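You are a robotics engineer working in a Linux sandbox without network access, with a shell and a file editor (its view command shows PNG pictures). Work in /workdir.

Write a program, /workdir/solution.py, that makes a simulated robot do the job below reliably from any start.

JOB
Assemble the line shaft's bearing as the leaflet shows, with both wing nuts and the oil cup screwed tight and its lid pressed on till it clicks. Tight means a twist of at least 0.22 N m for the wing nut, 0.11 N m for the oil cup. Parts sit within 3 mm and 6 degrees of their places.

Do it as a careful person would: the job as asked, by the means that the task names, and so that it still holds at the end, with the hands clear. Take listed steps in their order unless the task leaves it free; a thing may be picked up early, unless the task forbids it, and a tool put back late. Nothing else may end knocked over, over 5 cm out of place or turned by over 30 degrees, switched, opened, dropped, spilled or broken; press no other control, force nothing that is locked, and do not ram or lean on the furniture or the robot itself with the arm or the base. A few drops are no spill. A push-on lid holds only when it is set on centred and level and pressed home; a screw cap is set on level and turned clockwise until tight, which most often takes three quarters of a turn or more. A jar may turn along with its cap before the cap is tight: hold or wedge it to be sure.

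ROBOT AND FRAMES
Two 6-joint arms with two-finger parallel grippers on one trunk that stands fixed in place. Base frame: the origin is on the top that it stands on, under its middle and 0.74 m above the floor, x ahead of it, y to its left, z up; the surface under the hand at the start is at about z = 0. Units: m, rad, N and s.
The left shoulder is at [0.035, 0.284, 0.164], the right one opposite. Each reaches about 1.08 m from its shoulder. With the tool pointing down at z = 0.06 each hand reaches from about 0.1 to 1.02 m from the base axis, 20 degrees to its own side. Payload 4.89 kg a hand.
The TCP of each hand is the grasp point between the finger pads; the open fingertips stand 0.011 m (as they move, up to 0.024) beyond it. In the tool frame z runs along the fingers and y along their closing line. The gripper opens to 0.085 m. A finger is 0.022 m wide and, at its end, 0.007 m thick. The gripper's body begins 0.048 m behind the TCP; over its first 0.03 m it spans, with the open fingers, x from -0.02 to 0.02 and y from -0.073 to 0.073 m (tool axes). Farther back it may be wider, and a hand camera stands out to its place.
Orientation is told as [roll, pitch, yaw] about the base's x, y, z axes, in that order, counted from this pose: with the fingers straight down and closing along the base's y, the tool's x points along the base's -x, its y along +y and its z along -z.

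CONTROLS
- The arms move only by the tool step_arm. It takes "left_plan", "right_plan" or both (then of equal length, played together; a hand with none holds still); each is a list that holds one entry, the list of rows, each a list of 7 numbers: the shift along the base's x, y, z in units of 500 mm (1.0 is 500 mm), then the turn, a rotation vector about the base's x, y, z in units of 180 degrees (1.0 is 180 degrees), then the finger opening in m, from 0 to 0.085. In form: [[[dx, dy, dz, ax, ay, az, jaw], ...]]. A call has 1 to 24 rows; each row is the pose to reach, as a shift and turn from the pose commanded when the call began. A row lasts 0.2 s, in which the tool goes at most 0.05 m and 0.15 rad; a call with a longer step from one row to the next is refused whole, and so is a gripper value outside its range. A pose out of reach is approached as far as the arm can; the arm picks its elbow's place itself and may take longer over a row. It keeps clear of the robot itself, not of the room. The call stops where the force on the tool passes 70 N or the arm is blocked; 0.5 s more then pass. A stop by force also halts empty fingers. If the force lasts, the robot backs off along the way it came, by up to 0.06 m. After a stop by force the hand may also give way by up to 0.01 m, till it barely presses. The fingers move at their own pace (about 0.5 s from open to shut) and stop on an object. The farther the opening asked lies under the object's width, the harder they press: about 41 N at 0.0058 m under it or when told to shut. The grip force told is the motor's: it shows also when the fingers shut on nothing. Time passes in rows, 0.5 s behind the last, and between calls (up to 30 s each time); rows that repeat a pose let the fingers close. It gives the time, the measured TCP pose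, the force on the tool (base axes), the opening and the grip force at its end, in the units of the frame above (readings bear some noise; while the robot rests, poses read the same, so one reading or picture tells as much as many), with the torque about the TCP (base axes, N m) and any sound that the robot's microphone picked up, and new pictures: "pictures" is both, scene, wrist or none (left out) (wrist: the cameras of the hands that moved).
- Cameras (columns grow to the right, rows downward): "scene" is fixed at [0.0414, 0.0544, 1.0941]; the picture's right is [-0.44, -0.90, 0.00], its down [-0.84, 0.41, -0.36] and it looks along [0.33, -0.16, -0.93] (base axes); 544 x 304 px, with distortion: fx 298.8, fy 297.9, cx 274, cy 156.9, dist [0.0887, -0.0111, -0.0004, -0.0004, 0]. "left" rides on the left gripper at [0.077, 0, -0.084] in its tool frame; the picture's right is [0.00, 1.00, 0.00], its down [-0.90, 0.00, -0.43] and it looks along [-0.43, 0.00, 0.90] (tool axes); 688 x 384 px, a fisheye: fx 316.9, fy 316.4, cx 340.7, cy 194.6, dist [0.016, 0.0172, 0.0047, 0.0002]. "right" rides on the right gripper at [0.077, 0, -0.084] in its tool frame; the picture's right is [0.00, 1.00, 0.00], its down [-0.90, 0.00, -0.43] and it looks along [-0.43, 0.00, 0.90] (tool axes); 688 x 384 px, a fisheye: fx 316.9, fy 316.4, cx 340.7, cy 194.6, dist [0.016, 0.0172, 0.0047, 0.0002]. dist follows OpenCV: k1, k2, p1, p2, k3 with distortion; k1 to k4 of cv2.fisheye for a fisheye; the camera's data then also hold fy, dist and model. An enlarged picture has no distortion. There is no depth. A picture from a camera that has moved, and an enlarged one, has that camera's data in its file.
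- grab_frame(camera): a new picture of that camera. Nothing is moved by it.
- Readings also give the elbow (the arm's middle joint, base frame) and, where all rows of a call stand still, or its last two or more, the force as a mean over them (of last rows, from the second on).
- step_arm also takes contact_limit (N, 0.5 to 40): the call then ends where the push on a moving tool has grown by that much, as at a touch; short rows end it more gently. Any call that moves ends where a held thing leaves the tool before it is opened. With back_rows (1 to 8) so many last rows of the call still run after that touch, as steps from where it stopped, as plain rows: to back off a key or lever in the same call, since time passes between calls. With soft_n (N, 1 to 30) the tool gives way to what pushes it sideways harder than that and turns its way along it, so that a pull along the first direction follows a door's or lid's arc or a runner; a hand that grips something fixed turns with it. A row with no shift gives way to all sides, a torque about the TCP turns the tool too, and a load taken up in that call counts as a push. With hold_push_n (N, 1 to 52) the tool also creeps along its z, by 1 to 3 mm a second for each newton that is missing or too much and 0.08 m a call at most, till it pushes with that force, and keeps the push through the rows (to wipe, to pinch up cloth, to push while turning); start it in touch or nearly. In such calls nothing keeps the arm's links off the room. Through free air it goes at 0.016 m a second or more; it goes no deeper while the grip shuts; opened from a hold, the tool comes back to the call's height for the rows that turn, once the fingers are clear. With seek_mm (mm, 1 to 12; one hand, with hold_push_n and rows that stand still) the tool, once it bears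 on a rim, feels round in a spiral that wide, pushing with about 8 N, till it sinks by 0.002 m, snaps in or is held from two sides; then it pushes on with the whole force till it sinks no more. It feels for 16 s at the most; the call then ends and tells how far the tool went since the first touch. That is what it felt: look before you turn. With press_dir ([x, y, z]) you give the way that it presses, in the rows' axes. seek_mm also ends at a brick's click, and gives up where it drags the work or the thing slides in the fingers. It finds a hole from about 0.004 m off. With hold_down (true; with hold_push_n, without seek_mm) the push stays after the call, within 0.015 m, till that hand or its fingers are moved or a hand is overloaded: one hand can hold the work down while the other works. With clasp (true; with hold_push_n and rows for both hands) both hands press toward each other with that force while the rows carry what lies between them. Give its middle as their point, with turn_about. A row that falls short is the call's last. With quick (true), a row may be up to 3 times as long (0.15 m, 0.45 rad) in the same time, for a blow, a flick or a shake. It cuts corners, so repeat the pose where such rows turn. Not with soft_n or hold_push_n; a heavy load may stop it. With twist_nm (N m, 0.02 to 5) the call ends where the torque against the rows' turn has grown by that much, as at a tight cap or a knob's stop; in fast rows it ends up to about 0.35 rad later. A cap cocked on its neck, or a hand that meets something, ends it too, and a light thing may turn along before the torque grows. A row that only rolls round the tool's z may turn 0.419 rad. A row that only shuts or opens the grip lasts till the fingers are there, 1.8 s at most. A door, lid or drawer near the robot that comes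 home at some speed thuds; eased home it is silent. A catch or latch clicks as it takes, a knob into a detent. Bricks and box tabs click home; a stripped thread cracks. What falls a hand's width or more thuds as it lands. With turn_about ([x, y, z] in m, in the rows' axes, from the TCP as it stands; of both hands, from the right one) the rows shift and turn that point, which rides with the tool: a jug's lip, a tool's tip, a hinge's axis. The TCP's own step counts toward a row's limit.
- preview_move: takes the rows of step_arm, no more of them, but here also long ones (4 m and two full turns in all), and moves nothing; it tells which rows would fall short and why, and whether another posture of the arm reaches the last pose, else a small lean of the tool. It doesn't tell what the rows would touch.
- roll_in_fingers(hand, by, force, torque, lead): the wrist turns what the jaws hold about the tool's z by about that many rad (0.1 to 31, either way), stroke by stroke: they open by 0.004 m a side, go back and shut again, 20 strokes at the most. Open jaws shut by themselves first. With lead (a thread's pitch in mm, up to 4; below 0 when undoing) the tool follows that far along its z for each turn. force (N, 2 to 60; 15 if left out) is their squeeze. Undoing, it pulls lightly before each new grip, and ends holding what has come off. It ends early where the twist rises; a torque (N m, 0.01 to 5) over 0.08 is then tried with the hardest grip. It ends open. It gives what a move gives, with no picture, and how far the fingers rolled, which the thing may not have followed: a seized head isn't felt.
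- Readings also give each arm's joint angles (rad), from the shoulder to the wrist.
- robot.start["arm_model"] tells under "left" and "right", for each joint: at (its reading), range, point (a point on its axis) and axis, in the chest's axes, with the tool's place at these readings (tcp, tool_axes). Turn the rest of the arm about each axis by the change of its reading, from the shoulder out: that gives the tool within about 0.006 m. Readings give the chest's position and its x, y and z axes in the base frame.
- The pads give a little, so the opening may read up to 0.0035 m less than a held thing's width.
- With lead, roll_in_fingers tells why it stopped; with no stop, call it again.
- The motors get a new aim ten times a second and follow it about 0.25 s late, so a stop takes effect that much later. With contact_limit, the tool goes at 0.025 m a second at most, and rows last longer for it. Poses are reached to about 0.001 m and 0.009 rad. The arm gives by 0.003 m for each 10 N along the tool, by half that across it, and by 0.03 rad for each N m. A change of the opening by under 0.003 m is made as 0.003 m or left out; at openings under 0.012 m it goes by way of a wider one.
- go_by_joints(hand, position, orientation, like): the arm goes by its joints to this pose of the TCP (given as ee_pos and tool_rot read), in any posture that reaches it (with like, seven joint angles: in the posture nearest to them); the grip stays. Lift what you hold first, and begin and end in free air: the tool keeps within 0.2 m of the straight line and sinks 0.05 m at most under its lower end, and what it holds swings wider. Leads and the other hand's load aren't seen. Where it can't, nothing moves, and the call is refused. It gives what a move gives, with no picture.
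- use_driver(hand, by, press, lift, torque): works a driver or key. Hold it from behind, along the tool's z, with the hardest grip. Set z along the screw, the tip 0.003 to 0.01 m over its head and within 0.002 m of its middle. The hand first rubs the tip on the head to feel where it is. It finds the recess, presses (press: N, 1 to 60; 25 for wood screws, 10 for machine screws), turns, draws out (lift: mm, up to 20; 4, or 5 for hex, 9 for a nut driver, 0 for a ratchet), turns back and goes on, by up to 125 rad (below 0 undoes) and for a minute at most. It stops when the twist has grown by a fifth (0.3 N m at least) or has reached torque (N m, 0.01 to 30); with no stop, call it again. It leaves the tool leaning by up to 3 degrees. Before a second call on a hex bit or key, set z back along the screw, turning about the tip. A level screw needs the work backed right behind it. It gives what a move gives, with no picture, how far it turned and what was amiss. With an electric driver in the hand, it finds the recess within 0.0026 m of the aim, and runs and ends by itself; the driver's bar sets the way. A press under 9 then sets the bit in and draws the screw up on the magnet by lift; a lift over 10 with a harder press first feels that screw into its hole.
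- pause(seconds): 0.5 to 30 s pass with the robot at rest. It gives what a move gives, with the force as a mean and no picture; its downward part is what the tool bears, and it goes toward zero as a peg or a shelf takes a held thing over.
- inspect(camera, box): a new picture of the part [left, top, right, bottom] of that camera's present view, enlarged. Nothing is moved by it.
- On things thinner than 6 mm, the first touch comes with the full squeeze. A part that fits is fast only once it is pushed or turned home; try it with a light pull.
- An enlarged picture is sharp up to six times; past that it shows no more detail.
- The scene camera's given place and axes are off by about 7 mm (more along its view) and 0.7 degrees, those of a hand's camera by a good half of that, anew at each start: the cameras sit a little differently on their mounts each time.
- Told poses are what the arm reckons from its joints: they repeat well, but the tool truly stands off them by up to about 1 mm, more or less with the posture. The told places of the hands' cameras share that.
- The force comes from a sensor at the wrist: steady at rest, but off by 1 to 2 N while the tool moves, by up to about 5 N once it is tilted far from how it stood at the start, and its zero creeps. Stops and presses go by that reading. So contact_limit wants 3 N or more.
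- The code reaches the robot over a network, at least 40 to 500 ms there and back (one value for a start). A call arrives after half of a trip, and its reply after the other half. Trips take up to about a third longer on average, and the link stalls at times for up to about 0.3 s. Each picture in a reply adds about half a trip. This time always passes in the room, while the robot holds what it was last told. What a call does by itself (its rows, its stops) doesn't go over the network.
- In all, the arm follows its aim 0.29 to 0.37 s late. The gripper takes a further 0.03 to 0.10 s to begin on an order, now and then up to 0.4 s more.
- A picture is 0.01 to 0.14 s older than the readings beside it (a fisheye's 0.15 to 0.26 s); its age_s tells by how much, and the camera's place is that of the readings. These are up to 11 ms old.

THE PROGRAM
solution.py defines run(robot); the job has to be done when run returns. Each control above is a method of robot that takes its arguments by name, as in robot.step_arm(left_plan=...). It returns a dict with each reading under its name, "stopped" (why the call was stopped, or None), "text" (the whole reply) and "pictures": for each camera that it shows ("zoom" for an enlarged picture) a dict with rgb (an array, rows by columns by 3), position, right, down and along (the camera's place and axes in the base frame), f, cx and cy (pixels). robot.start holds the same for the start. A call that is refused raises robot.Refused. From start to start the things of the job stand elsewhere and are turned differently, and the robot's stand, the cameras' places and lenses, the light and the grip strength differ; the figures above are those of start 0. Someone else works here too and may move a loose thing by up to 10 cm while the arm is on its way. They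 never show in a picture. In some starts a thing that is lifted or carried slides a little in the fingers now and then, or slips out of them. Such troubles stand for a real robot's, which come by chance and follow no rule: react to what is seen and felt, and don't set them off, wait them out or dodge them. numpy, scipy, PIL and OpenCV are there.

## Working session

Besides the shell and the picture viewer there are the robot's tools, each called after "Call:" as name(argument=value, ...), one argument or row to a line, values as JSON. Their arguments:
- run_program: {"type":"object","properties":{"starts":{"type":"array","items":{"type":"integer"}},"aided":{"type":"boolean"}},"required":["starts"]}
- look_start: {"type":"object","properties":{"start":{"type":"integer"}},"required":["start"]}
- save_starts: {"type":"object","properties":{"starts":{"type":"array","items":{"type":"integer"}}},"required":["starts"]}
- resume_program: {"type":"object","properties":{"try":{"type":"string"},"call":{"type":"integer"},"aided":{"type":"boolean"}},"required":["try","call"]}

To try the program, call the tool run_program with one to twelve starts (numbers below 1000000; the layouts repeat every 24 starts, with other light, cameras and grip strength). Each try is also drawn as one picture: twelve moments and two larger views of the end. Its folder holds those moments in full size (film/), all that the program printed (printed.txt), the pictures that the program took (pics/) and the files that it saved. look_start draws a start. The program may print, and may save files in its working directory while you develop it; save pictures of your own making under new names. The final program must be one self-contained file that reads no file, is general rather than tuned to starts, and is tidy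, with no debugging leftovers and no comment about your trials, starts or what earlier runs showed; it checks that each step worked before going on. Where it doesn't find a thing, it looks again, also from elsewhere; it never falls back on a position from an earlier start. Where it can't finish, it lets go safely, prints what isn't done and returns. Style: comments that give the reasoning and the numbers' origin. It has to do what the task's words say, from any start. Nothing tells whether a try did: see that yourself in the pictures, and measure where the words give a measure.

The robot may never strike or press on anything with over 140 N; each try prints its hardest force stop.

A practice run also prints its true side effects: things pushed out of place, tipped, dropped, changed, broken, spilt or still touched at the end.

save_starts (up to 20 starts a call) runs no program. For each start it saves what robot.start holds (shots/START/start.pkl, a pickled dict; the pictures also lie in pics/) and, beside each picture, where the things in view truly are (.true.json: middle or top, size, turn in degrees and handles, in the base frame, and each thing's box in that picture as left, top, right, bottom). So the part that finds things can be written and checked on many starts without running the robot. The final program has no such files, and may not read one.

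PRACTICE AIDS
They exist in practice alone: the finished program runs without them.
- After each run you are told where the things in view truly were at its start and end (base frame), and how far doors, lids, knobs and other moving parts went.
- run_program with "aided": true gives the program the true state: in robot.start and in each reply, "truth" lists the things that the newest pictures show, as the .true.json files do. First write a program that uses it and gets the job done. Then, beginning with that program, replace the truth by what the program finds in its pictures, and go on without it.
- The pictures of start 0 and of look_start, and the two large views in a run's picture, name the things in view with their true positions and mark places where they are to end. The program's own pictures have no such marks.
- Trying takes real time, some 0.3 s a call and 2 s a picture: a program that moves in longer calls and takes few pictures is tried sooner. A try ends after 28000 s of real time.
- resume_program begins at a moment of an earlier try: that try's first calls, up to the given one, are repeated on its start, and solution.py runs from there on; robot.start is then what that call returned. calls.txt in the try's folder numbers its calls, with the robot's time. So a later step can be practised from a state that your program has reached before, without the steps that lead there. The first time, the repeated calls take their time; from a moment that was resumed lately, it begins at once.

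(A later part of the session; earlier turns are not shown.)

View /workdir/tmp/v.png

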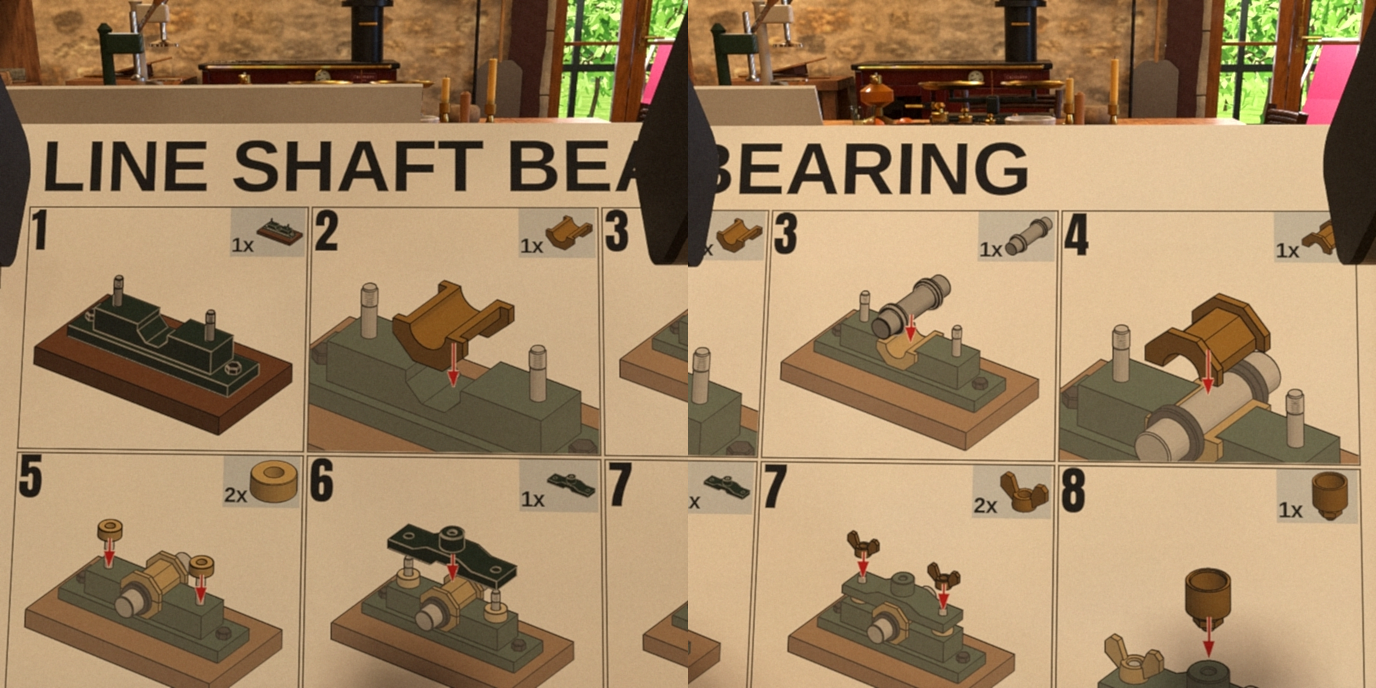

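View /workdir/tmp/w.png

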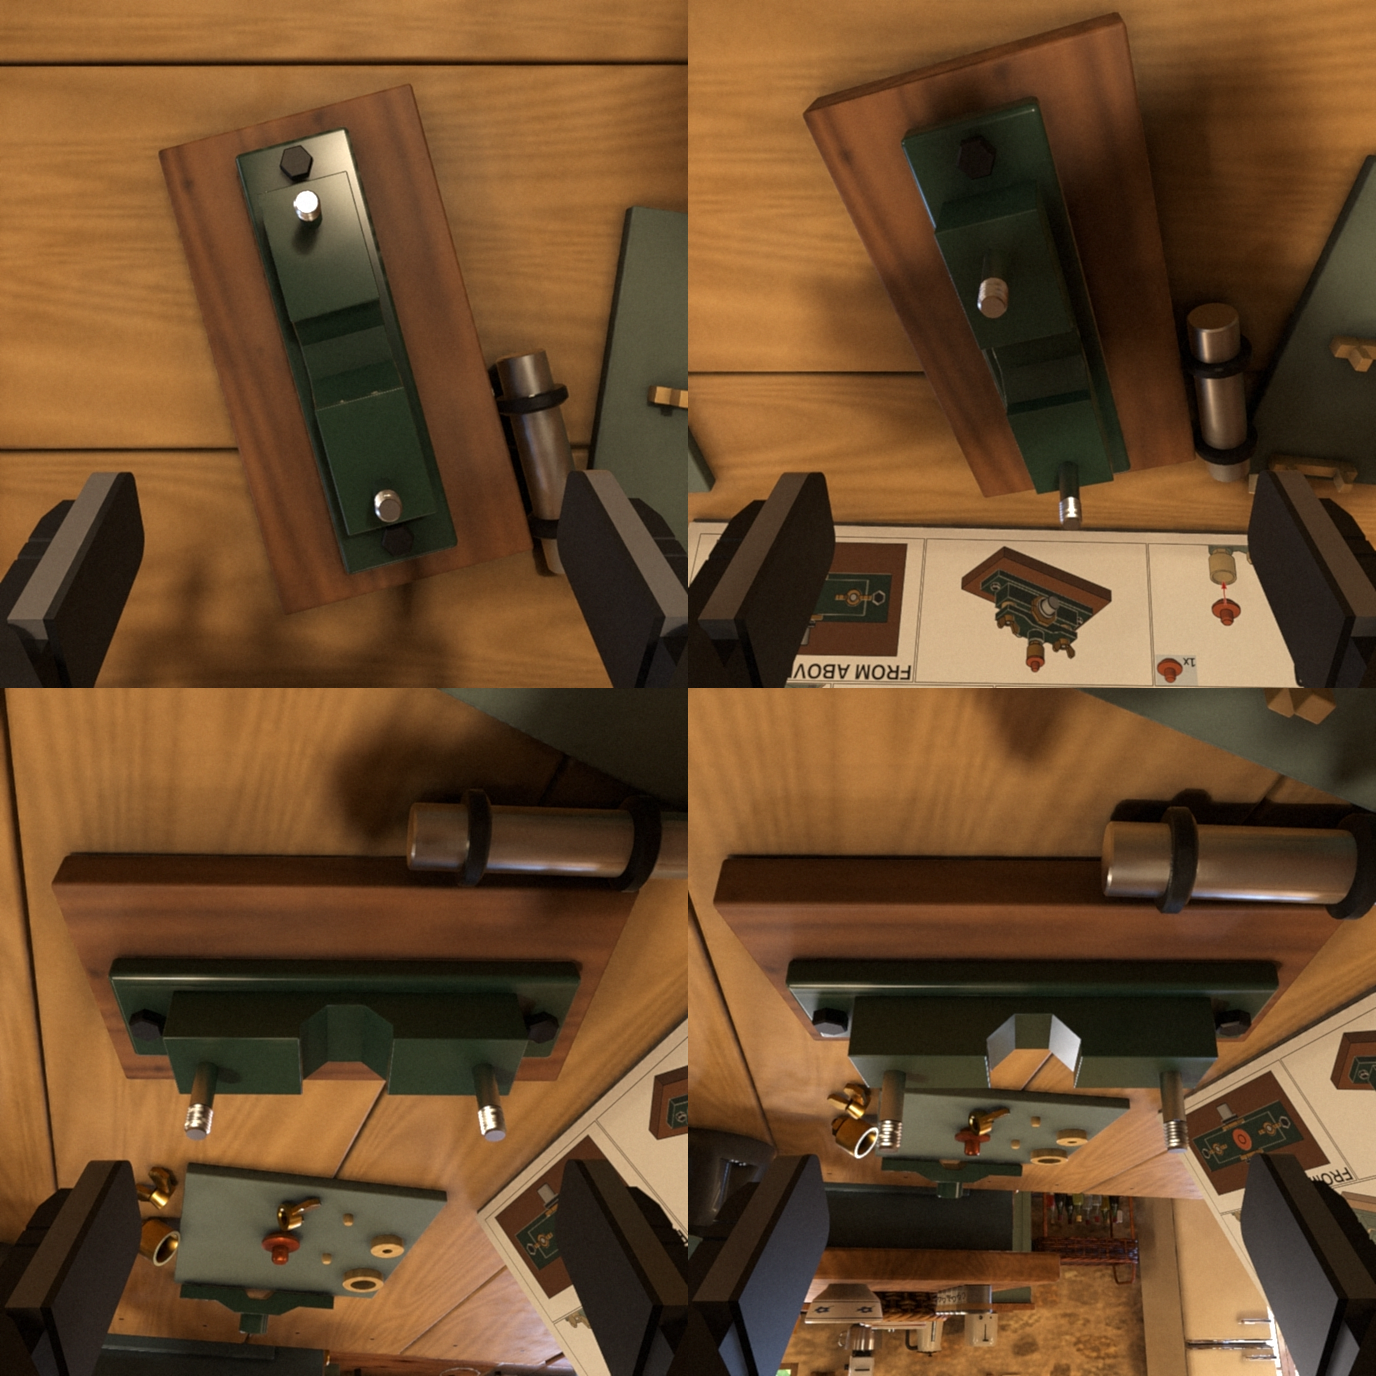

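View /workdir/tmp/x.png

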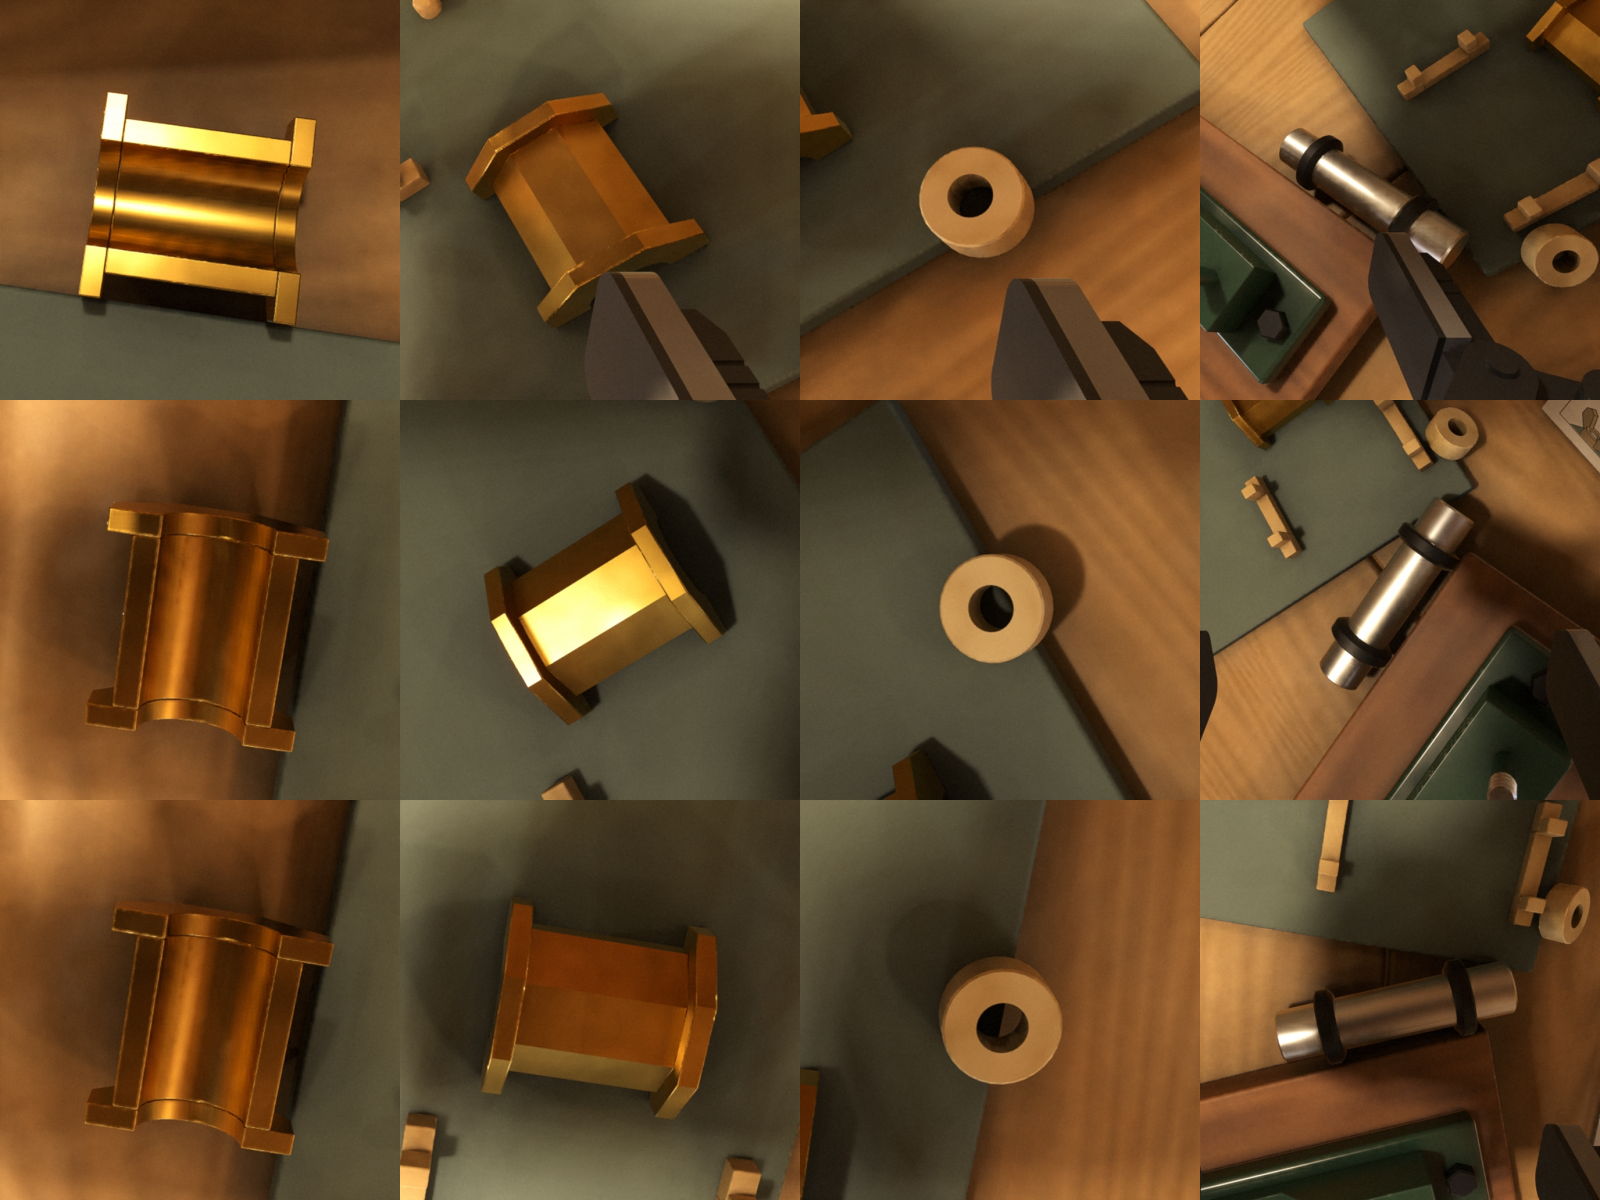

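View /workdir/tmp/y.png

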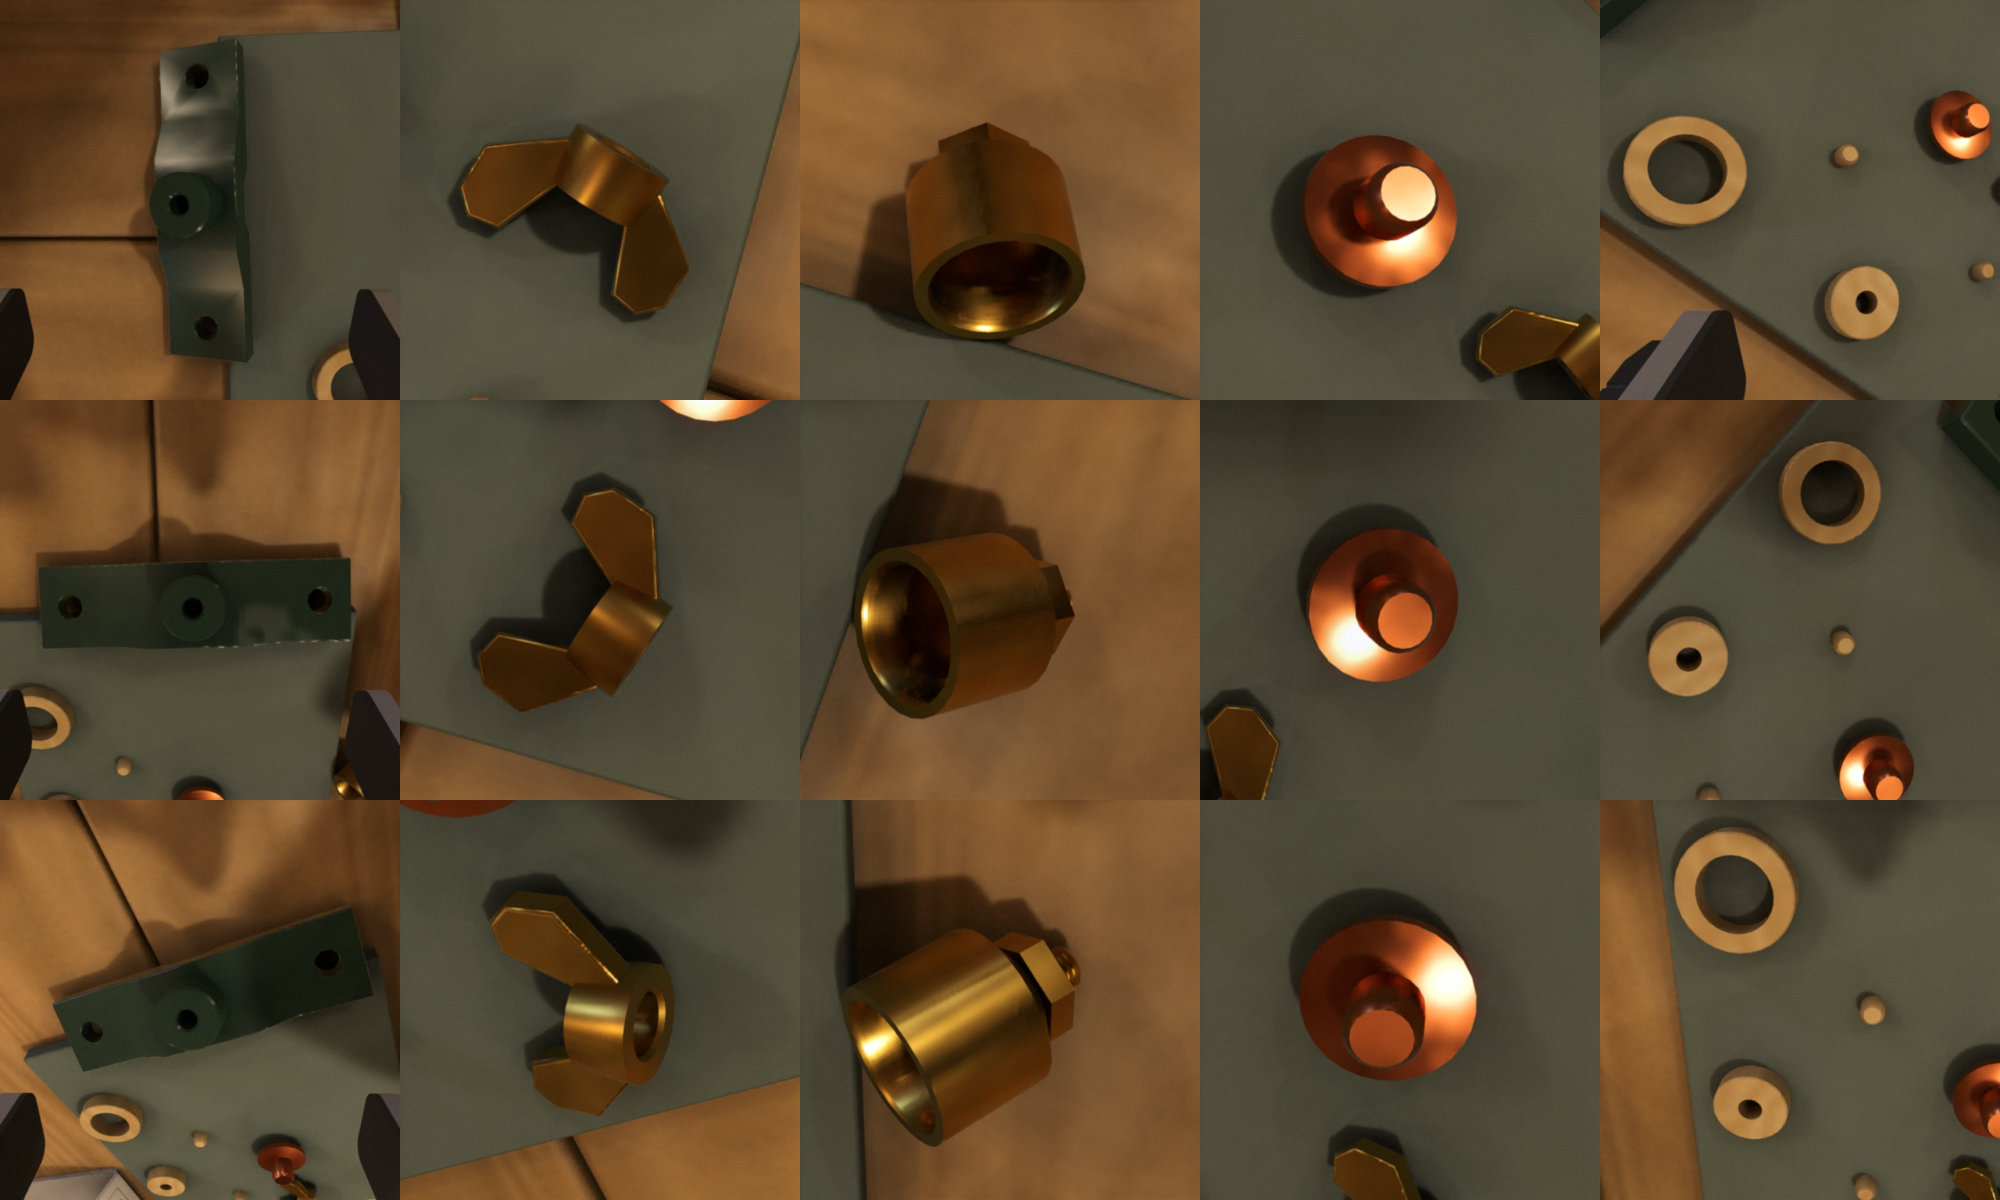

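```bash
cd /workdir
cat > tmp/a.py <<'E'
import pickle, numpy as np
for s in range(0,26,2):
    d=pickle.load(open(f'shots/{s}/start.pkl','rb'))
    out=[]
    for h in ('left','right'):
        m=d['arm_model'][h]; P=np.array(m['point']); A=np.array(m['axis']); n=A[1]
        lat=(P-P[0])@n
        pl=lambda v: np.linalg.norm(v-(v@n)*n)
        tz=np.array(m['tool_axes'])[2]
        out+= [P[0][:2],np.round(lat[[1,3,5]],4),round(pl(P[3]-P[1]),4),round(pl(P[4]-P[3]),4),round(abs((P[6]-P[5])@A[5]),4),round((np.array(m['tcp'])-P[5])@tz,4)]
    c=d['pictures']['left']; c2=d['pictures']['right']
    print(s,*out[:6],out[6],np.round(np.array(c['position'])-d['left_ee_pos'],4),np.round(c['along'],3),c['f'],c2['f'],c['cx'],c['dist'])
E
python3 tmp/a.py; pip list 2>/dev/null | head -40; which gcc cc
```

```text
0 [0.06 0.42] [-0.138 -0.007 -0.134] 0.4251 0.392 0.1 0.2421 [ 0.06 -0.42] [-0.0771  0.0006  0.0843] [ 0.43  -0.    -0.903] 316.9 316.9 340.7 [0.016  0.0172 0.0047 0.0002]
2 [0.06 0.42] [-0.138 -0.007 -0.134] 0.425 0.3921 0.1 0.242 [ 0.06 -0.42] [-0.0771  0.001   0.0847] [ 0.431 -0.001 -0.902] 316.9 316.9 340.7 [0.016  0.0172 0.0047 0.0002]
4 [0.06 0.42] [-0.138 -0.007 -0.134] 0.425 0.3919 0.1 0.2421 [ 0.06 -0.42] [-0.0779 -0.0003  0.0852] [ 0.432 -0.    -0.902] 316.9 316.9 340.7 [0.016  0.0172 0.0047 0.0002]
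6 [0.06 0.42] [-0.138 -0.007 -0.134] 0.4251 0.392 0.1 0.242 [ 0.06 -0.42] [-0.0762  0.0004  0.0848] [ 0.432  0.    -0.902] 316.9 316.9 340.7 [0.016  0.0172 0.0047 0.0002]
8 [0.06 0.42] [-0.138 -0.007 -0.134] 0.425 0.392 0.1 0.242 [ 0.06 -0.42] [-0.0774 -0.0007  0.0847] [ 0.431 -0.001 -0.902] 316.9 316.9 340.7 [0.016  0.0172 0.0047 0.0002]
10 [0.06 0.42] [-0.138 -0.007 -0.134] 0.425 0.392 0.1 0.2421 [ 0.06 -0.42] [-0.0774 -0.0009  0.0847] [ 0.43   0.001 -0.903] 316.9 316.9 340.7 [0.016  0.0172 0.0047 0.0002]
12 [0.06 0.42] [-0.138 -0.007 -0.134] 0.425 0.392 0.1 0.242 [ 0.06 -0.42] [-0.0763  0.0006  0.085 ] [ 0.43  -0.001 -0.903] 316.9 316.9 340.7 [0.016  0.0172 0.0047 0.0002]
14 [0.06 0.42] [-0.138  -0.0071 -0.134 ] 0.425 0.392 0.1001 0.2421 [ 0.06 -0.42] [-0.0769 -0.0005  0.0848] [ 0.431 -0.001 -0.902] 316.9 316.9 340.7 [0.016  0.0172 0.0047 0.0002]
16 [0.06 0.42] [-0.138 -0.007 -0.134] 0.425 0.392 0.1001 0.2421 [ 0.06 -0.42] [-0.0746 -0.0009  0.0798] [ 0.432  0.001 -0.902] 316.9 316.9 340.7 [0.016  0.0172 0.0047 0.0002]
18 [0.06 0.42] [-0.138 -0.007 -0.134] 0.425 0.392 0.1 0.242 [ 0.06 -0.42] [-0.0762  0.      0.0849] [ 0.429  0.    -0.903] 316.9 316.9 340.7 [0.016  0.0172 0.0047 0.0002]
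20 [0.06 0.42] [-0.1381 -0.007  -0.134 ] 0.4251 0.3919 0.1 0.2421 [ 0.06 -0.42] [-0.0778  0.0003  0.0849] [ 0.43   0.    -0.903] 316.9 316.9 340.7 [0.016  0.0172 0.0047 0.0002]
22 [0.06 0.42] [-0.138 -0.007 -0.134] 0.425 0.3921 0.1 0.242 [ 0.06 -0.42] [-0.0759  0.0004  0.0847] [ 0.429  0.001 -0.903] 316.9 316.9 340.7 [0.016  0.0172 0.0047 0.0002]
24 [0.06 0.42] [-0.138 -0.007 -0.134] 0.425 0.392 0.1001 0.2421 [ 0.06 -0.42] [-0.0776 -0.0005  0.0848] [ 0.43   0.001 -0.903] 316.9 316.9 340.7 [0.016  0.0172 0.0047 0.0002]which: no gcc in (/usr/local/sbin:/usr/local/bin:/usr/sbin:/usr/bin:/sbin:/bin)
which: no cc in (/usr/local/sbin:/usr/local/bin:/usr/sbin:/usr/bin:/sbin:/bin)
```

```bash
cd /workdir; mkdir -p dev; cat > dev/x0.py <<'E'
import numpy as np, cv2, pickle, math, time
from scipy.spatial.transform import Rotation
UP=np.array([0.,0.,1.])
def unit(v):
    v=np.asarray(v,float); return v/np.linalg.norm(v,axis=-1,keepdims=True)
def turn(v): return Rotation.from_rotvec(v).as_matrix()
def rotvec(R): return Rotation.from_matrix(R).as_rotvec()
def pose(R=np.eye(3),p=(0,0,0)):
    T=np.eye(4); T[:3,:3]=R; T[:3,3]=p; return T
def inv(T): return pose(T[:3,:3].T,-T[:3,:3].T@T[:3,3])
def apply(T,P): return np.asarray(P)@T[:3,:3].T+T[:3,3]
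DOWN=np.diag([-1.,1.,-1.])
def rpy(a): return Rotation.from_euler('xyz',a).as_matrix()@DOWN
CAMP=np.array([0.077,0,-0.084]); CAMA=unit([-0.43,0,0.903])
def project(c,P):
    P=np.atleast_2d(P)-c['position']; x=P@c['right']; y=P@c['down']; z=P@c['along']
    if c.get('model')=='fisheye':
        r=np.hypot(x,y)+1e-12; t=np.arctan2(r,z); k=c['dist']; td=t*(1+k[0]*t**2+k[1]*t**4+k[2]*t**6+k[3]*t**8)
        return np.stack([c['f']*td*x/r+c['cx'],c['fy']*td*y/r+c['cy']],1)
    return np.stack([c['f']*x/z+c['cx'],c['f']*y/z+c['cy']],1)
class Arm:
    def __init__(s,robot,name):
        s.r=robot; s.n=name; s.jaw=0.085; s.note(robot.start); s.cmd=s.T.copy(); s.last=None
    def note(s,o):
        s.T=pose(rpy(o[s.n+'_tool_rot']),o[s.n+'_ee_pos']); s.q=np.array(o[s.n+'_joint angles']); s.o=o
    def rows(s,T,step=0.045,ang=0.14):
        d=T[:3,3]-s.cmd[:3,3]; w=rotvec(T[:3,:3]@s.cmd[:3,:3].T)
        n=int(max(1,np.ceil(np.linalg.norm(d)/step),np.ceil(np.linalg.norm(w)/ang)))
        return d,w,n
    def preview(s,T):
        d,w,n=s.rows(T); n=min(n,24)
        return s.r.preview_move(**{s.n+'_plan':[[[*map(float,d*(i+1)/n/0.5),*map(float,w*(i+1)/n/np.pi),s.jaw] for i in range(n)]]})
    def go(s,T,jaw=None,step=0.045,ang=0.14,**kw):
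        if jaw is not None: s.jaw=jaw
        d,w,n=s.rows(T,step,ang); k=0
        while k<n:
            m=min(24,n-k)
            rows=[[*(d*(i+1)/n/0.5),*(w*(i+1)/n/np.pi),s.jaw] for i in range(m)]
            o=s.r.step_arm(**{s.n+'_plan':[[list(map(float,x)) for x in rows]]},**kw); k+=m
            s.note(o)
            if o['stopped']: s.cmd=s.T.copy(); print('STOP',o['stopped']); return o
        s.cmd=T.copy()
        if np.linalg.norm(s.T[:3,3]-T[:3,3])>0.006: print('SHORT',o['text']); s.cmd=s.T.copy()
        return o
    def zoom(s,P,half,wait=1.0,tag=None):
        s.note(s.r.pause(seconds=wait))
        cp=apply(s.T,CAMP); R=s.T[:3,:3]
        c=dict(s.r.start['pictures'][s.n]); c.update(position=cp,right=R[:,1],along=R@CAMA,down=np.cross(R@CAMA,R[:,1]))
        u,v=project(c,P)[0]; h=half/np.linalg.norm(np.array(P)-cp)*317
        o=s.r.inspect(camera=s.n,box=[int(max(0,u-h)),int(max(0,v-h)),int(min(688,u+h)),int(min(384,v+h))])
        z=dict(o['pictures']['zoom']); z['tool']=s.T.copy(); z['hand']=s.n; z['tag']=tag; z['keys']=list(o.keys()); z['q']=s.q
        SHOTS.append(z); return z
    def look(s,P,a,dist,half,up=0.0,tag=None):
        R=rpy(a); ax=turn([0,up,0])@CAMA
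        s.go(pose(R,np.array(P)-dist*R@ax-R@CAMP))
        return s.zoom(P,half,tag=tag)
SHOTS=[]
E
cat dev/x0.py > solution.py; cat >> solution.py <<'E'
def short(o): return ' / '.join(l for l in o['text'].split('\n') if not l.startswith(('left_','right_','chest')))
def run(robot):
    L=Arm(robot,'left'); Rr=Arm(robot,'right')
    L.go(pose(DOWN,[0.4,0.25,0.38])); Rr.go(pose(DOWN,[0.4,-0.3,0.38]))
    o=L.preview(pose(DOWN,[0.2,0.458,0.02])); print(o.keys()); print(o['text'])
    o=L.preview(pose(DOWN,[0.05,0.0,0.1])); print(o['text'])
    o=L.preview(pose(DOWN,[0.4,-0.3,0.38])); print(o['text'])
    # look at the pole
    L.go(pose(DOWN,[0.3,0.1,0.3]))
    L.look([0.0,0.0,0.1],[0,1.0,0],0.4,0.22,tag='pole')
    L.look([0.0,0.0,0.2],[0,1.3,0.5],0.4,0.22,tag='pole')
    L.go(pose(DOWN,[0.3,0.25,0.3]))
    # right gripper as seen by the left camera
    Rr.go(pose(DOWN,[0.3,-0.15,0.2]))
    L.look([0.3,-0.15,0.28],[0,-1.1,-1.57],0.3,0.13,tag='grip')
    Rr.go(pose(rpy([0,0,1.57]),[0.3,-0.15,0.2]))
    L.zoom([0.3,-0.15,0.28],0.13,tag='grip')
    L.zoom([0.3,-0.15,0.22],0.07,tag='grip')
    Rr.go(pose(rpy([0,0,1.57]),[0.3,-0.15,0.2]),jaw=0.024)
    L.zoom([0.3,-0.15,0.22],0.07,tag='grip')
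    Rr.go(pose(DOWN,[0.3,-0.15,0.2]))
    L.zoom([0.3,-0.15,0.22],0.07,tag='grip')
    L.go(pose(DOWN,[0.3,0.25,0.3]))
    Rr.go(pose(DOWN,[0.3,-0.25,0.3]))
    # hand-over trial: the two tools at a right angle, cameras outward
    c=np.array([0.3,0.0,0.25])
    za=unit([0,1,-1]); zb=unit([0,-1,-1])
    xa=unit([0,-1,-1]); Ra=np.stack([xa,np.cross(za,xa),za],1)
    xb=np.array([-1.,0,0]); Rb=np.stack([xb,np.cross(zb,xb),zb],1)
    Rr.go(pose(Ra,c-0.012*za),jaw=0.044); print(Rr.q)
    L.go(pose(Rb,c-0.1*zb),jaw=0.03); print(L.q)
    print(L.preview(pose(Rb,c-0.012*zb))['text'])
    print(short(L.go(pose(Rb,c-0.015*zb),step=0.01)))
    print(L.T,Rr.T)
    L.zoom(c,0.05,tag='ho'); Rr.zoom(c,0.05,tag='ho')
    pickle.dump(SHOTS,open('shots.pkl','wb'))
    print(SHOTS[0]['keys'])
E
```

```text
(no output)
```

Call:
run_program(
  starts=[0],
)

```text
start 0: the program ran to its end; ended at 55 s after 38 calls; force stops 0; side effects: none; picture: runs/006_start0/film.png
truly, at the start (base frame, m): bearing pedestal middle [0.287, 0.049, 0.05], turned -165.0 degrees; half brass middle [0.205, 0.323, 0.013], turned 172.0 degrees; half brass middle [0.362, 0.288, 0.023], turned 81.0 degrees; collared shaft middle [0.342, 0.15, 0.019], turned 103.0 degrees; boxwood spacer middle [0.42, 0.197, 0.013], turned 55.0 degrees; boxwood spacer middle [0.431, 0.323, 0.016], turned -121.0 degrees; iron yoke middle [0.321, -0.396, 0.026], turned -178.0 degrees; wing nut middle [0.318, -0.195, 0.017], turned 79.0 degrees; wing nut middle [0.209, -0.2, 0.007], turned -112.0 degrees; oil cup middle [0.211, -0.274, 0.014], turned 154.0 degrees; oil cup lid middle [0.317, -0.251, 0.022], turned 163.0 degrees; bearing leaflet middle [0.569, 0.021, 0.133], turned -92.0 degrees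; left bearing board middle [0.327, 0.291, 0.015], turned -99.0 degrees; new carrot seed tin middle [0.42, -0.73, 0.141], turned -74.0 degrees; right bearing board middle [0.334, -0.272, 0.01], turned -88.0 degrees
truly, at the end (base frame, m): bearing pedestal middle [0.287, 0.049, 0.05], turned -165.0 degrees; half brass middle [0.205, 0.323, 0.013], turned 172.0 degrees; half brass middle [0.362, 0.288, 0.023], turned 81.0 degrees; collared shaft middle [0.342, 0.15, 0.019], turned 103.0 degrees; boxwood spacer middle [0.42, 0.197, 0.013], turned 55.0 degrees; boxwood spacer middle [0.431, 0.323, 0.016], turned -121.0 degrees; iron yoke middle [0.321, -0.396, 0.026], turned -178.0 degrees; wing nut middle [0.318, -0.195, 0.017], turned 79.0 degrees; wing nut middle [0.209, -0.2, 0.007], turned -112.0 degrees; oil cup middle [0.211, -0.274, 0.014], turned 154.0 degrees; oil cup lid middle [0.317, -0.251, 0.022], turned 163.0 degrees; bearing leaflet middle [0.569, 0.021, 0.133], turned -92.0 degrees; right bearing board middle [0.334, -0.272, 0.01], turned -88.0 degrees; left bearing board middle [0.327, 0.291, 0.015], turned -99.0 degrees
dict_keys(['stopped', 'text', 'left hand would fall short', 'pictures'])
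left hand would fall short: row 9, 10, 11 (row 9: the arm would meet the robot's body; short by 0.039 m and 0.0 rad; no clear posture reaches the last pose from here; it does with the tool turned by [-0.367, 0.367, 0.0] rad about the base axes)
left hand would fall short: row 11, 12 (row 11: the arm would meet the robot's body; short by 0.005 m and 0.0 rad; no clear posture reaches the last pose from here; it does with the tool turned by [-0.524, 0.0, 0.0] rad about the base axes)
left hand would fall short: row 12, 13 (row 12: the arm would meet the other arm; short by 0.04 m and 0.0 rad; no clear posture reaches the last pose from here; it does with the tool turned by [-0.524, 0.0, 0.0] rad about the base axes)
[ 0.382 -0.321  0.     2.349  2.388  0.859 -1.051]
[ 0.175 -0.546  0.     2.248  1.873  0.805  0.243]
every row is in reach
t: 51.0 / left joints allow a turn about the tool's z of: [3.491, -2.443]
[[-9.99995500e-01 -2.12216162e-03  2.12047236e-03  2.99000000e-01]
 [-2.99999550e-03  7.07385086e-01 -7.06822000e-01  1.05000000e-02]
 [ 2.16840434e-19 -7.06825181e-01 -7.07388269e-01  2.60300000e-01]
 [ 0.00000000e+00  0.00000000e+00  0.00000000e+00  1.00000000e+00]] [[-0.00127197 -0.99998531  0.00526839  0.3001    ]
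 [-0.7080936   0.00462077  0.70610347 -0.0086    ]
 [-0.70611744 -0.00283237 -0.70808908  0.2582    ]
 [ 0.          0.          0.          1.        ]]
['stopped', 'text', '1.59 times; it has an f, cx and cy of its own', 'pictures']
```

```bash
cd /workdir; ls runs/006_start0; python3 -c "
import cv2,numpy as np,pickle
S=pickle.load(open('runs/006_start0/shots.pkl','rb'))
s=[cv2.resize(z['rgb'][::-1,::-1,::-1],(460,460),interpolation=cv2.INTER_AREA) for z in S]
s=[np.uint8(255*(i/255.)**0.6) for i in s]
cv2.imwrite('tmp/v.png',np.vstack([np.hstack(s[3*k:3*k+3]) for k in range(3)]))
"
```

```text
calls.txt
film
film.png
pics
printed.txt
shots.pkl
solution.py
```

View /workdir/tmp/v.png

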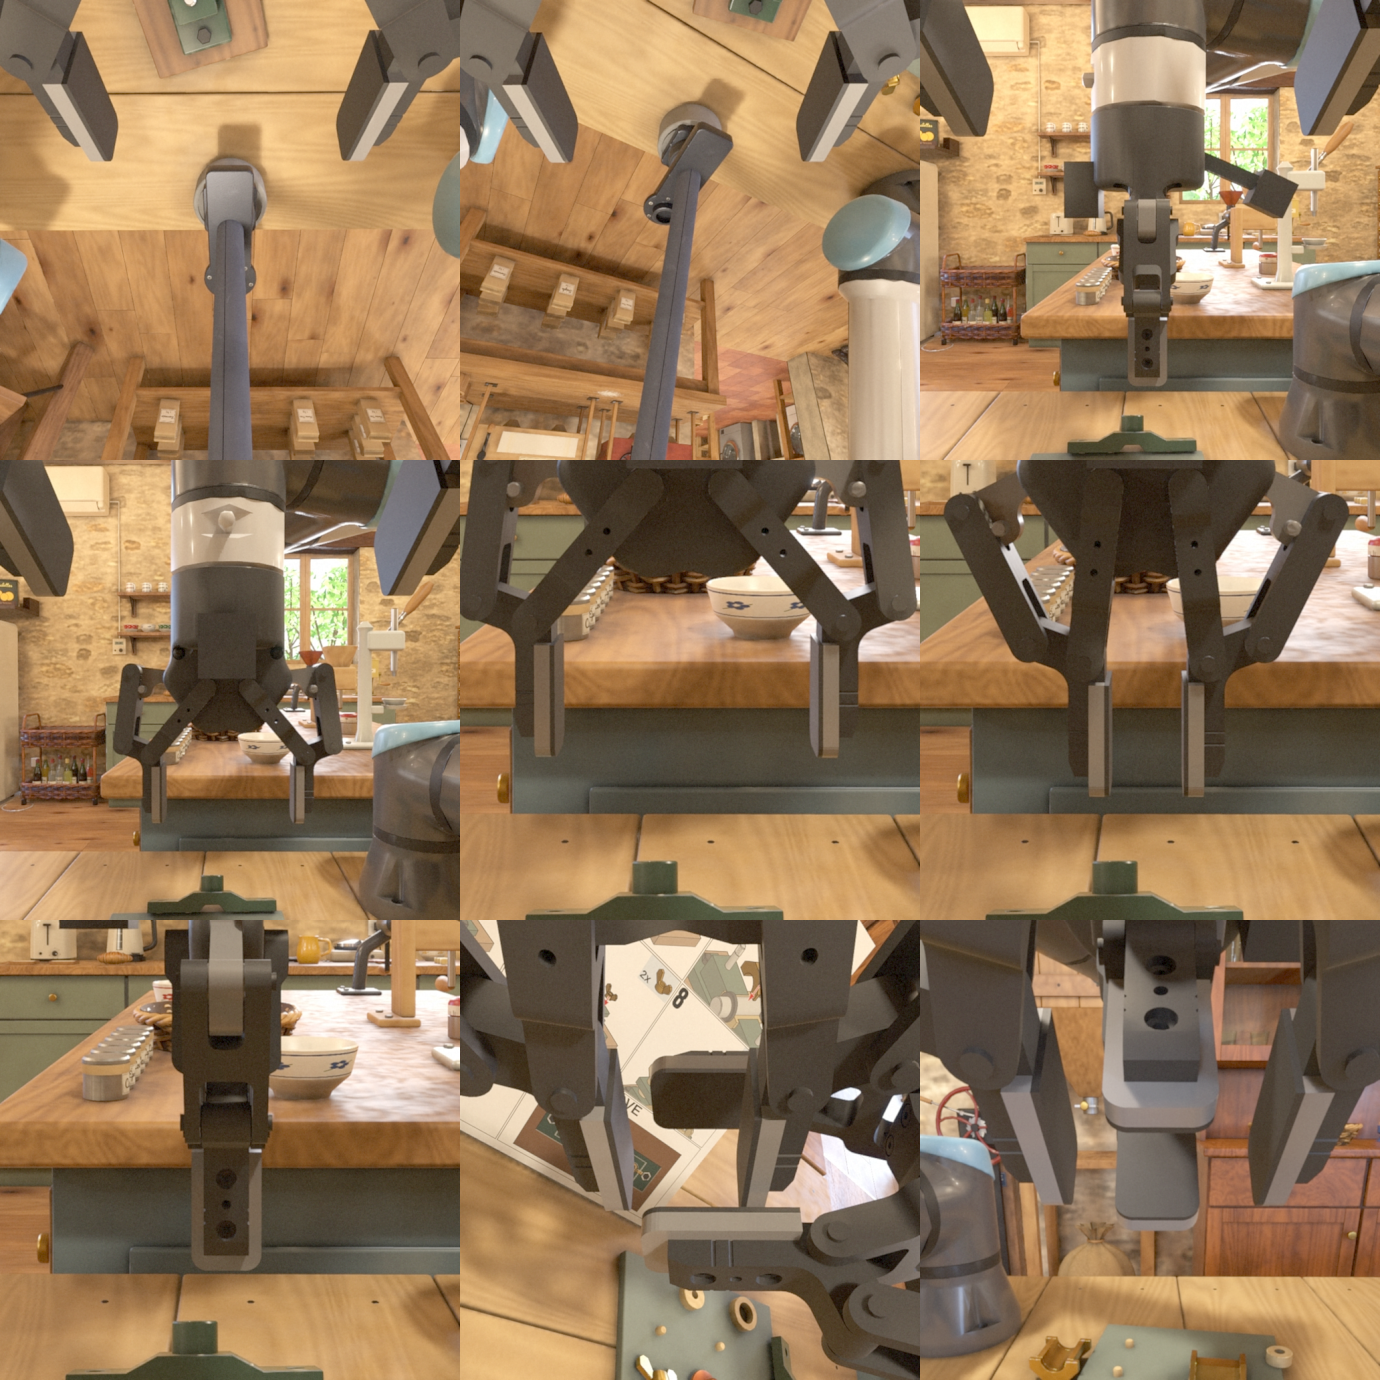

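```bash
cd /workdir; cat > tmp/a.py <<'E'
import sys; sys.path.insert(0,'dev')
from x0 import *
S=pickle.load(open('runs/006_start0/shots.pkl','rb'))
def bp(z,px,py,tile,n,d):
    u=687-(px-460*tile[0])*688/460; v=687-(py-460*tile[1])*688/460
    r=z['along']+z['right']*(u-z['cx'])/z['f']+z['down']*(v-z['cy'])/z['f']
    t=(d-z['position']@n)/(r@n); return z['position']+t*r
n=np.array([0,1.,0])
for px,py in [(1240,205),(1262,170),(1298,185),(1280,218),(1203,160),(1064,162),(1064,217),(1093,190),(1203,190),(1093,100),(1085,40),(1205,40),(1122,200),(1175,200)]:
    P=bp(S[2],px,py,(2,0),n,-0.15); print(px,py,np.round([0.3-P[0],0.2-P[2]],4))
print('y-profile open')
for px,py in [(115,748),(120,668),(163,680),(172,570),(165,820),(150,822),(143,815),(140,760),(228,737),(198,615),(198,678)]:
    P=bp(S[3],px,py,(0,1),n,-0.15); print(px,py,np.round([0.3-P[0],0.2-P[2]],4))
print('closed 24')
for px,py in [(1109,797),(1090,797),(1072,775),(1068,680),(1025,655),(947,505),(975,492),(1102,660)]:
    P=bp(S[5],px,py,(2,1),n,-0.14); print(px,py,np.round([0.3-P[0],0.2-P[2]],4))
print('side')
for px,py,d in [(191,1260,-0.135),(261,1260,-0.135),(203,1252,-0.125),(250,1252,-0.125),(183,1140,-0.13),(272,1140,-0.13),(172,1060,-0.13),(283,1060,-0.13),(183,965,-0.09),(277,965,-0.09)]:
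    P=bp(S[6],px,py,(0,2),n,d); print(px,py,np.round([0.3-P[0],0.2-P[2]],4))
E
python3 tmp/a.py
cat dev/x0.py > solution.py; cat >> solution.py <<'E'
def run(robot):
    L=Arm(robot,'left'); Rr=Arm(robot,'right')
    tr={}
    for t in robot.start['truth']: tr.setdefault(t['name'],[]).append(t)
    L.go(pose(DOWN,[0.4,0.25,0.38])); Rr.go(pose(DOWN,[0.4,-0.3,0.38]))
    P=[0.261,-0.081,0.05]
    def tour(A,P,views,dist,half,tag):
        for a in views: A.look(P,a,dist,half,tag=tag)
    Rr.go(pose(DOWN,[0.4,-0.45,0.38]))
    tour(L,P,[[0,0.43,0],[0,0.43,-0.8],[0,0.2,-1.57],[0,0.43,-2.3],[0,-0.4,-1.57],[0,-0.9,-1.85],[0,0,0],[0,0.43,0.8],[0,0.43,1.57]],0.28,0.13,'ped')
    L.go(pose(DOWN,[0.35,0.2,0.25]))
    for P,h,tag in (([0.399,0.350,0.018],0.042,'brass'),([0.365,0.237,0.023],0.042,'brass2'),([0.304,0.126,0.016],0.035,'spacer'),([0.228,0.111,0.023],0.07,'shaft')):
        tour(L,P,[[0,0.43,0],[0,-0.3,0],[0,-0.3,-1.0] if tag!='brass' else [0,0,-0.6],[0,0.0,-1.57] if tag!='brass' else [0,0.2,-1.57],[0,0.43,0],[0,-0.2,1.3]],0.22,h,tag)
        L.go(pose(DOWN,L.cmd[:3,3]+[0,0,0.06]))
    tour(L,[0.33,0.235,0.01],[[0,0.43,0],[0,0.0,0],[0,-0.1,1.2]],0.3,0.13,'lboard')
    L.go(pose(DOWN,[0.4,0.4,0.38]))
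    P=[0.261,-0.081,0.05]
    tour(Rr,P,[[0,0.43,0],[0,0.43,0.8],[0,0.2,1.57],[0,0.43,2.3],[0,0.43,0.8],[0,0,0],[0,0.43,-0.8],[0,0.0,-1.57],[0,-0.7,-1.85]],0.28,0.13,'ped')
    Rr.go(pose(DOWN,[0.35,-0.2,0.25]))
    for P,h,tag in (([0.286,-0.301,0.030],0.085,'yoke'),([0.355,-0.270,0.017],0.035,'nut'),([0.418,-0.411,0.025],0.035,'cup'),([0.224,-0.296,0.015],0.035,'lid')):
        tour(Rr,P,[[0,0.43,0],[0,-0.3,0] if tag!='lid' else [0,0.43,-0.8],[0,0.0,1.2] if tag!='lid' else [0,0.43,1.5],[0,0.43,0],[0,-0.3,-1.2],[0,-0.2,-2.2]],0.24,h,tag)
        Rr.go(pose(DOWN,Rr.cmd[:3,3]+[0,0,0.06]))
    tour(Rr,[0.336,-0.309,0.01],[[0,0.43,0],[0,0.0,0],[0,-0.1,-1.2]],0.3,0.13,'rboard')
    pickle.dump(SHOTS,open('shots.pkl','wb'))
E
```

```text
1240 205 [ 0.0599 -0.0963]
1262 170 [ 0.074  -0.1189]
1298 185 [ 0.0972 -0.1093]
1280 218 [ 0.0858 -0.088 ]
1203 160 [ 0.0359 -0.1253]
1064 162 [-0.0537 -0.1239]
1064 217 [-0.0538 -0.0885]
1093 190 [-0.035  -0.1059]
1203 190 [ 0.036 -0.106]
1093 100 [-0.0349 -0.1637]
1085 40 [-0.04   -0.2019]
1205 40 [ 0.0369 -0.202 ]
1122 200 [-0.0163 -0.0995]
1175 200 [ 0.018  -0.0995]
y-profile open
115 748 [-0.0727 -0.0423]
120 668 [-0.0692 -0.0942]
163 680 [-0.0414 -0.0865]
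172 570 [-0.0355 -0.1573]
165 820 [-0.0403  0.0046]
150 822 [-0.0501  0.0059]
143 815 [-0.0546  0.0014]
140 760 [-0.0565 -0.0346]
228 737 [ 0.0007 -0.0496]
198 615 [-0.0188 -0.1284]
198 678 [-0.0188 -0.0878]
closed 24
1109 797 [-0.0112  0.0159]
1090 797 [-0.0172  0.0159]
1072 775 [-0.0229  0.009 ]
1068 680 [-0.0241 -0.0211]
1025 655 [-0.0376 -0.029 ]
947 505 [-0.062  -0.0761]
975 492 [-0.0532 -0.0802]
1102 660 [-0.0134 -0.0274]
side
191 1260 [-0.0104  0.0151]
261 1260 [0.0113 0.015 ]
203 1252 [-0.0064  0.009 ]
250 1252 [0.0076 0.009 ]
183 1140 [-0.0126 -0.0234]
272 1140 [ 0.0144 -0.0235]
172 1060 [-0.016  -0.0478]
283 1060 [ 0.0176 -0.0478]
183 965 [-0.0107 -0.0783]
277 965 [ 0.0136 -0.0783]
```

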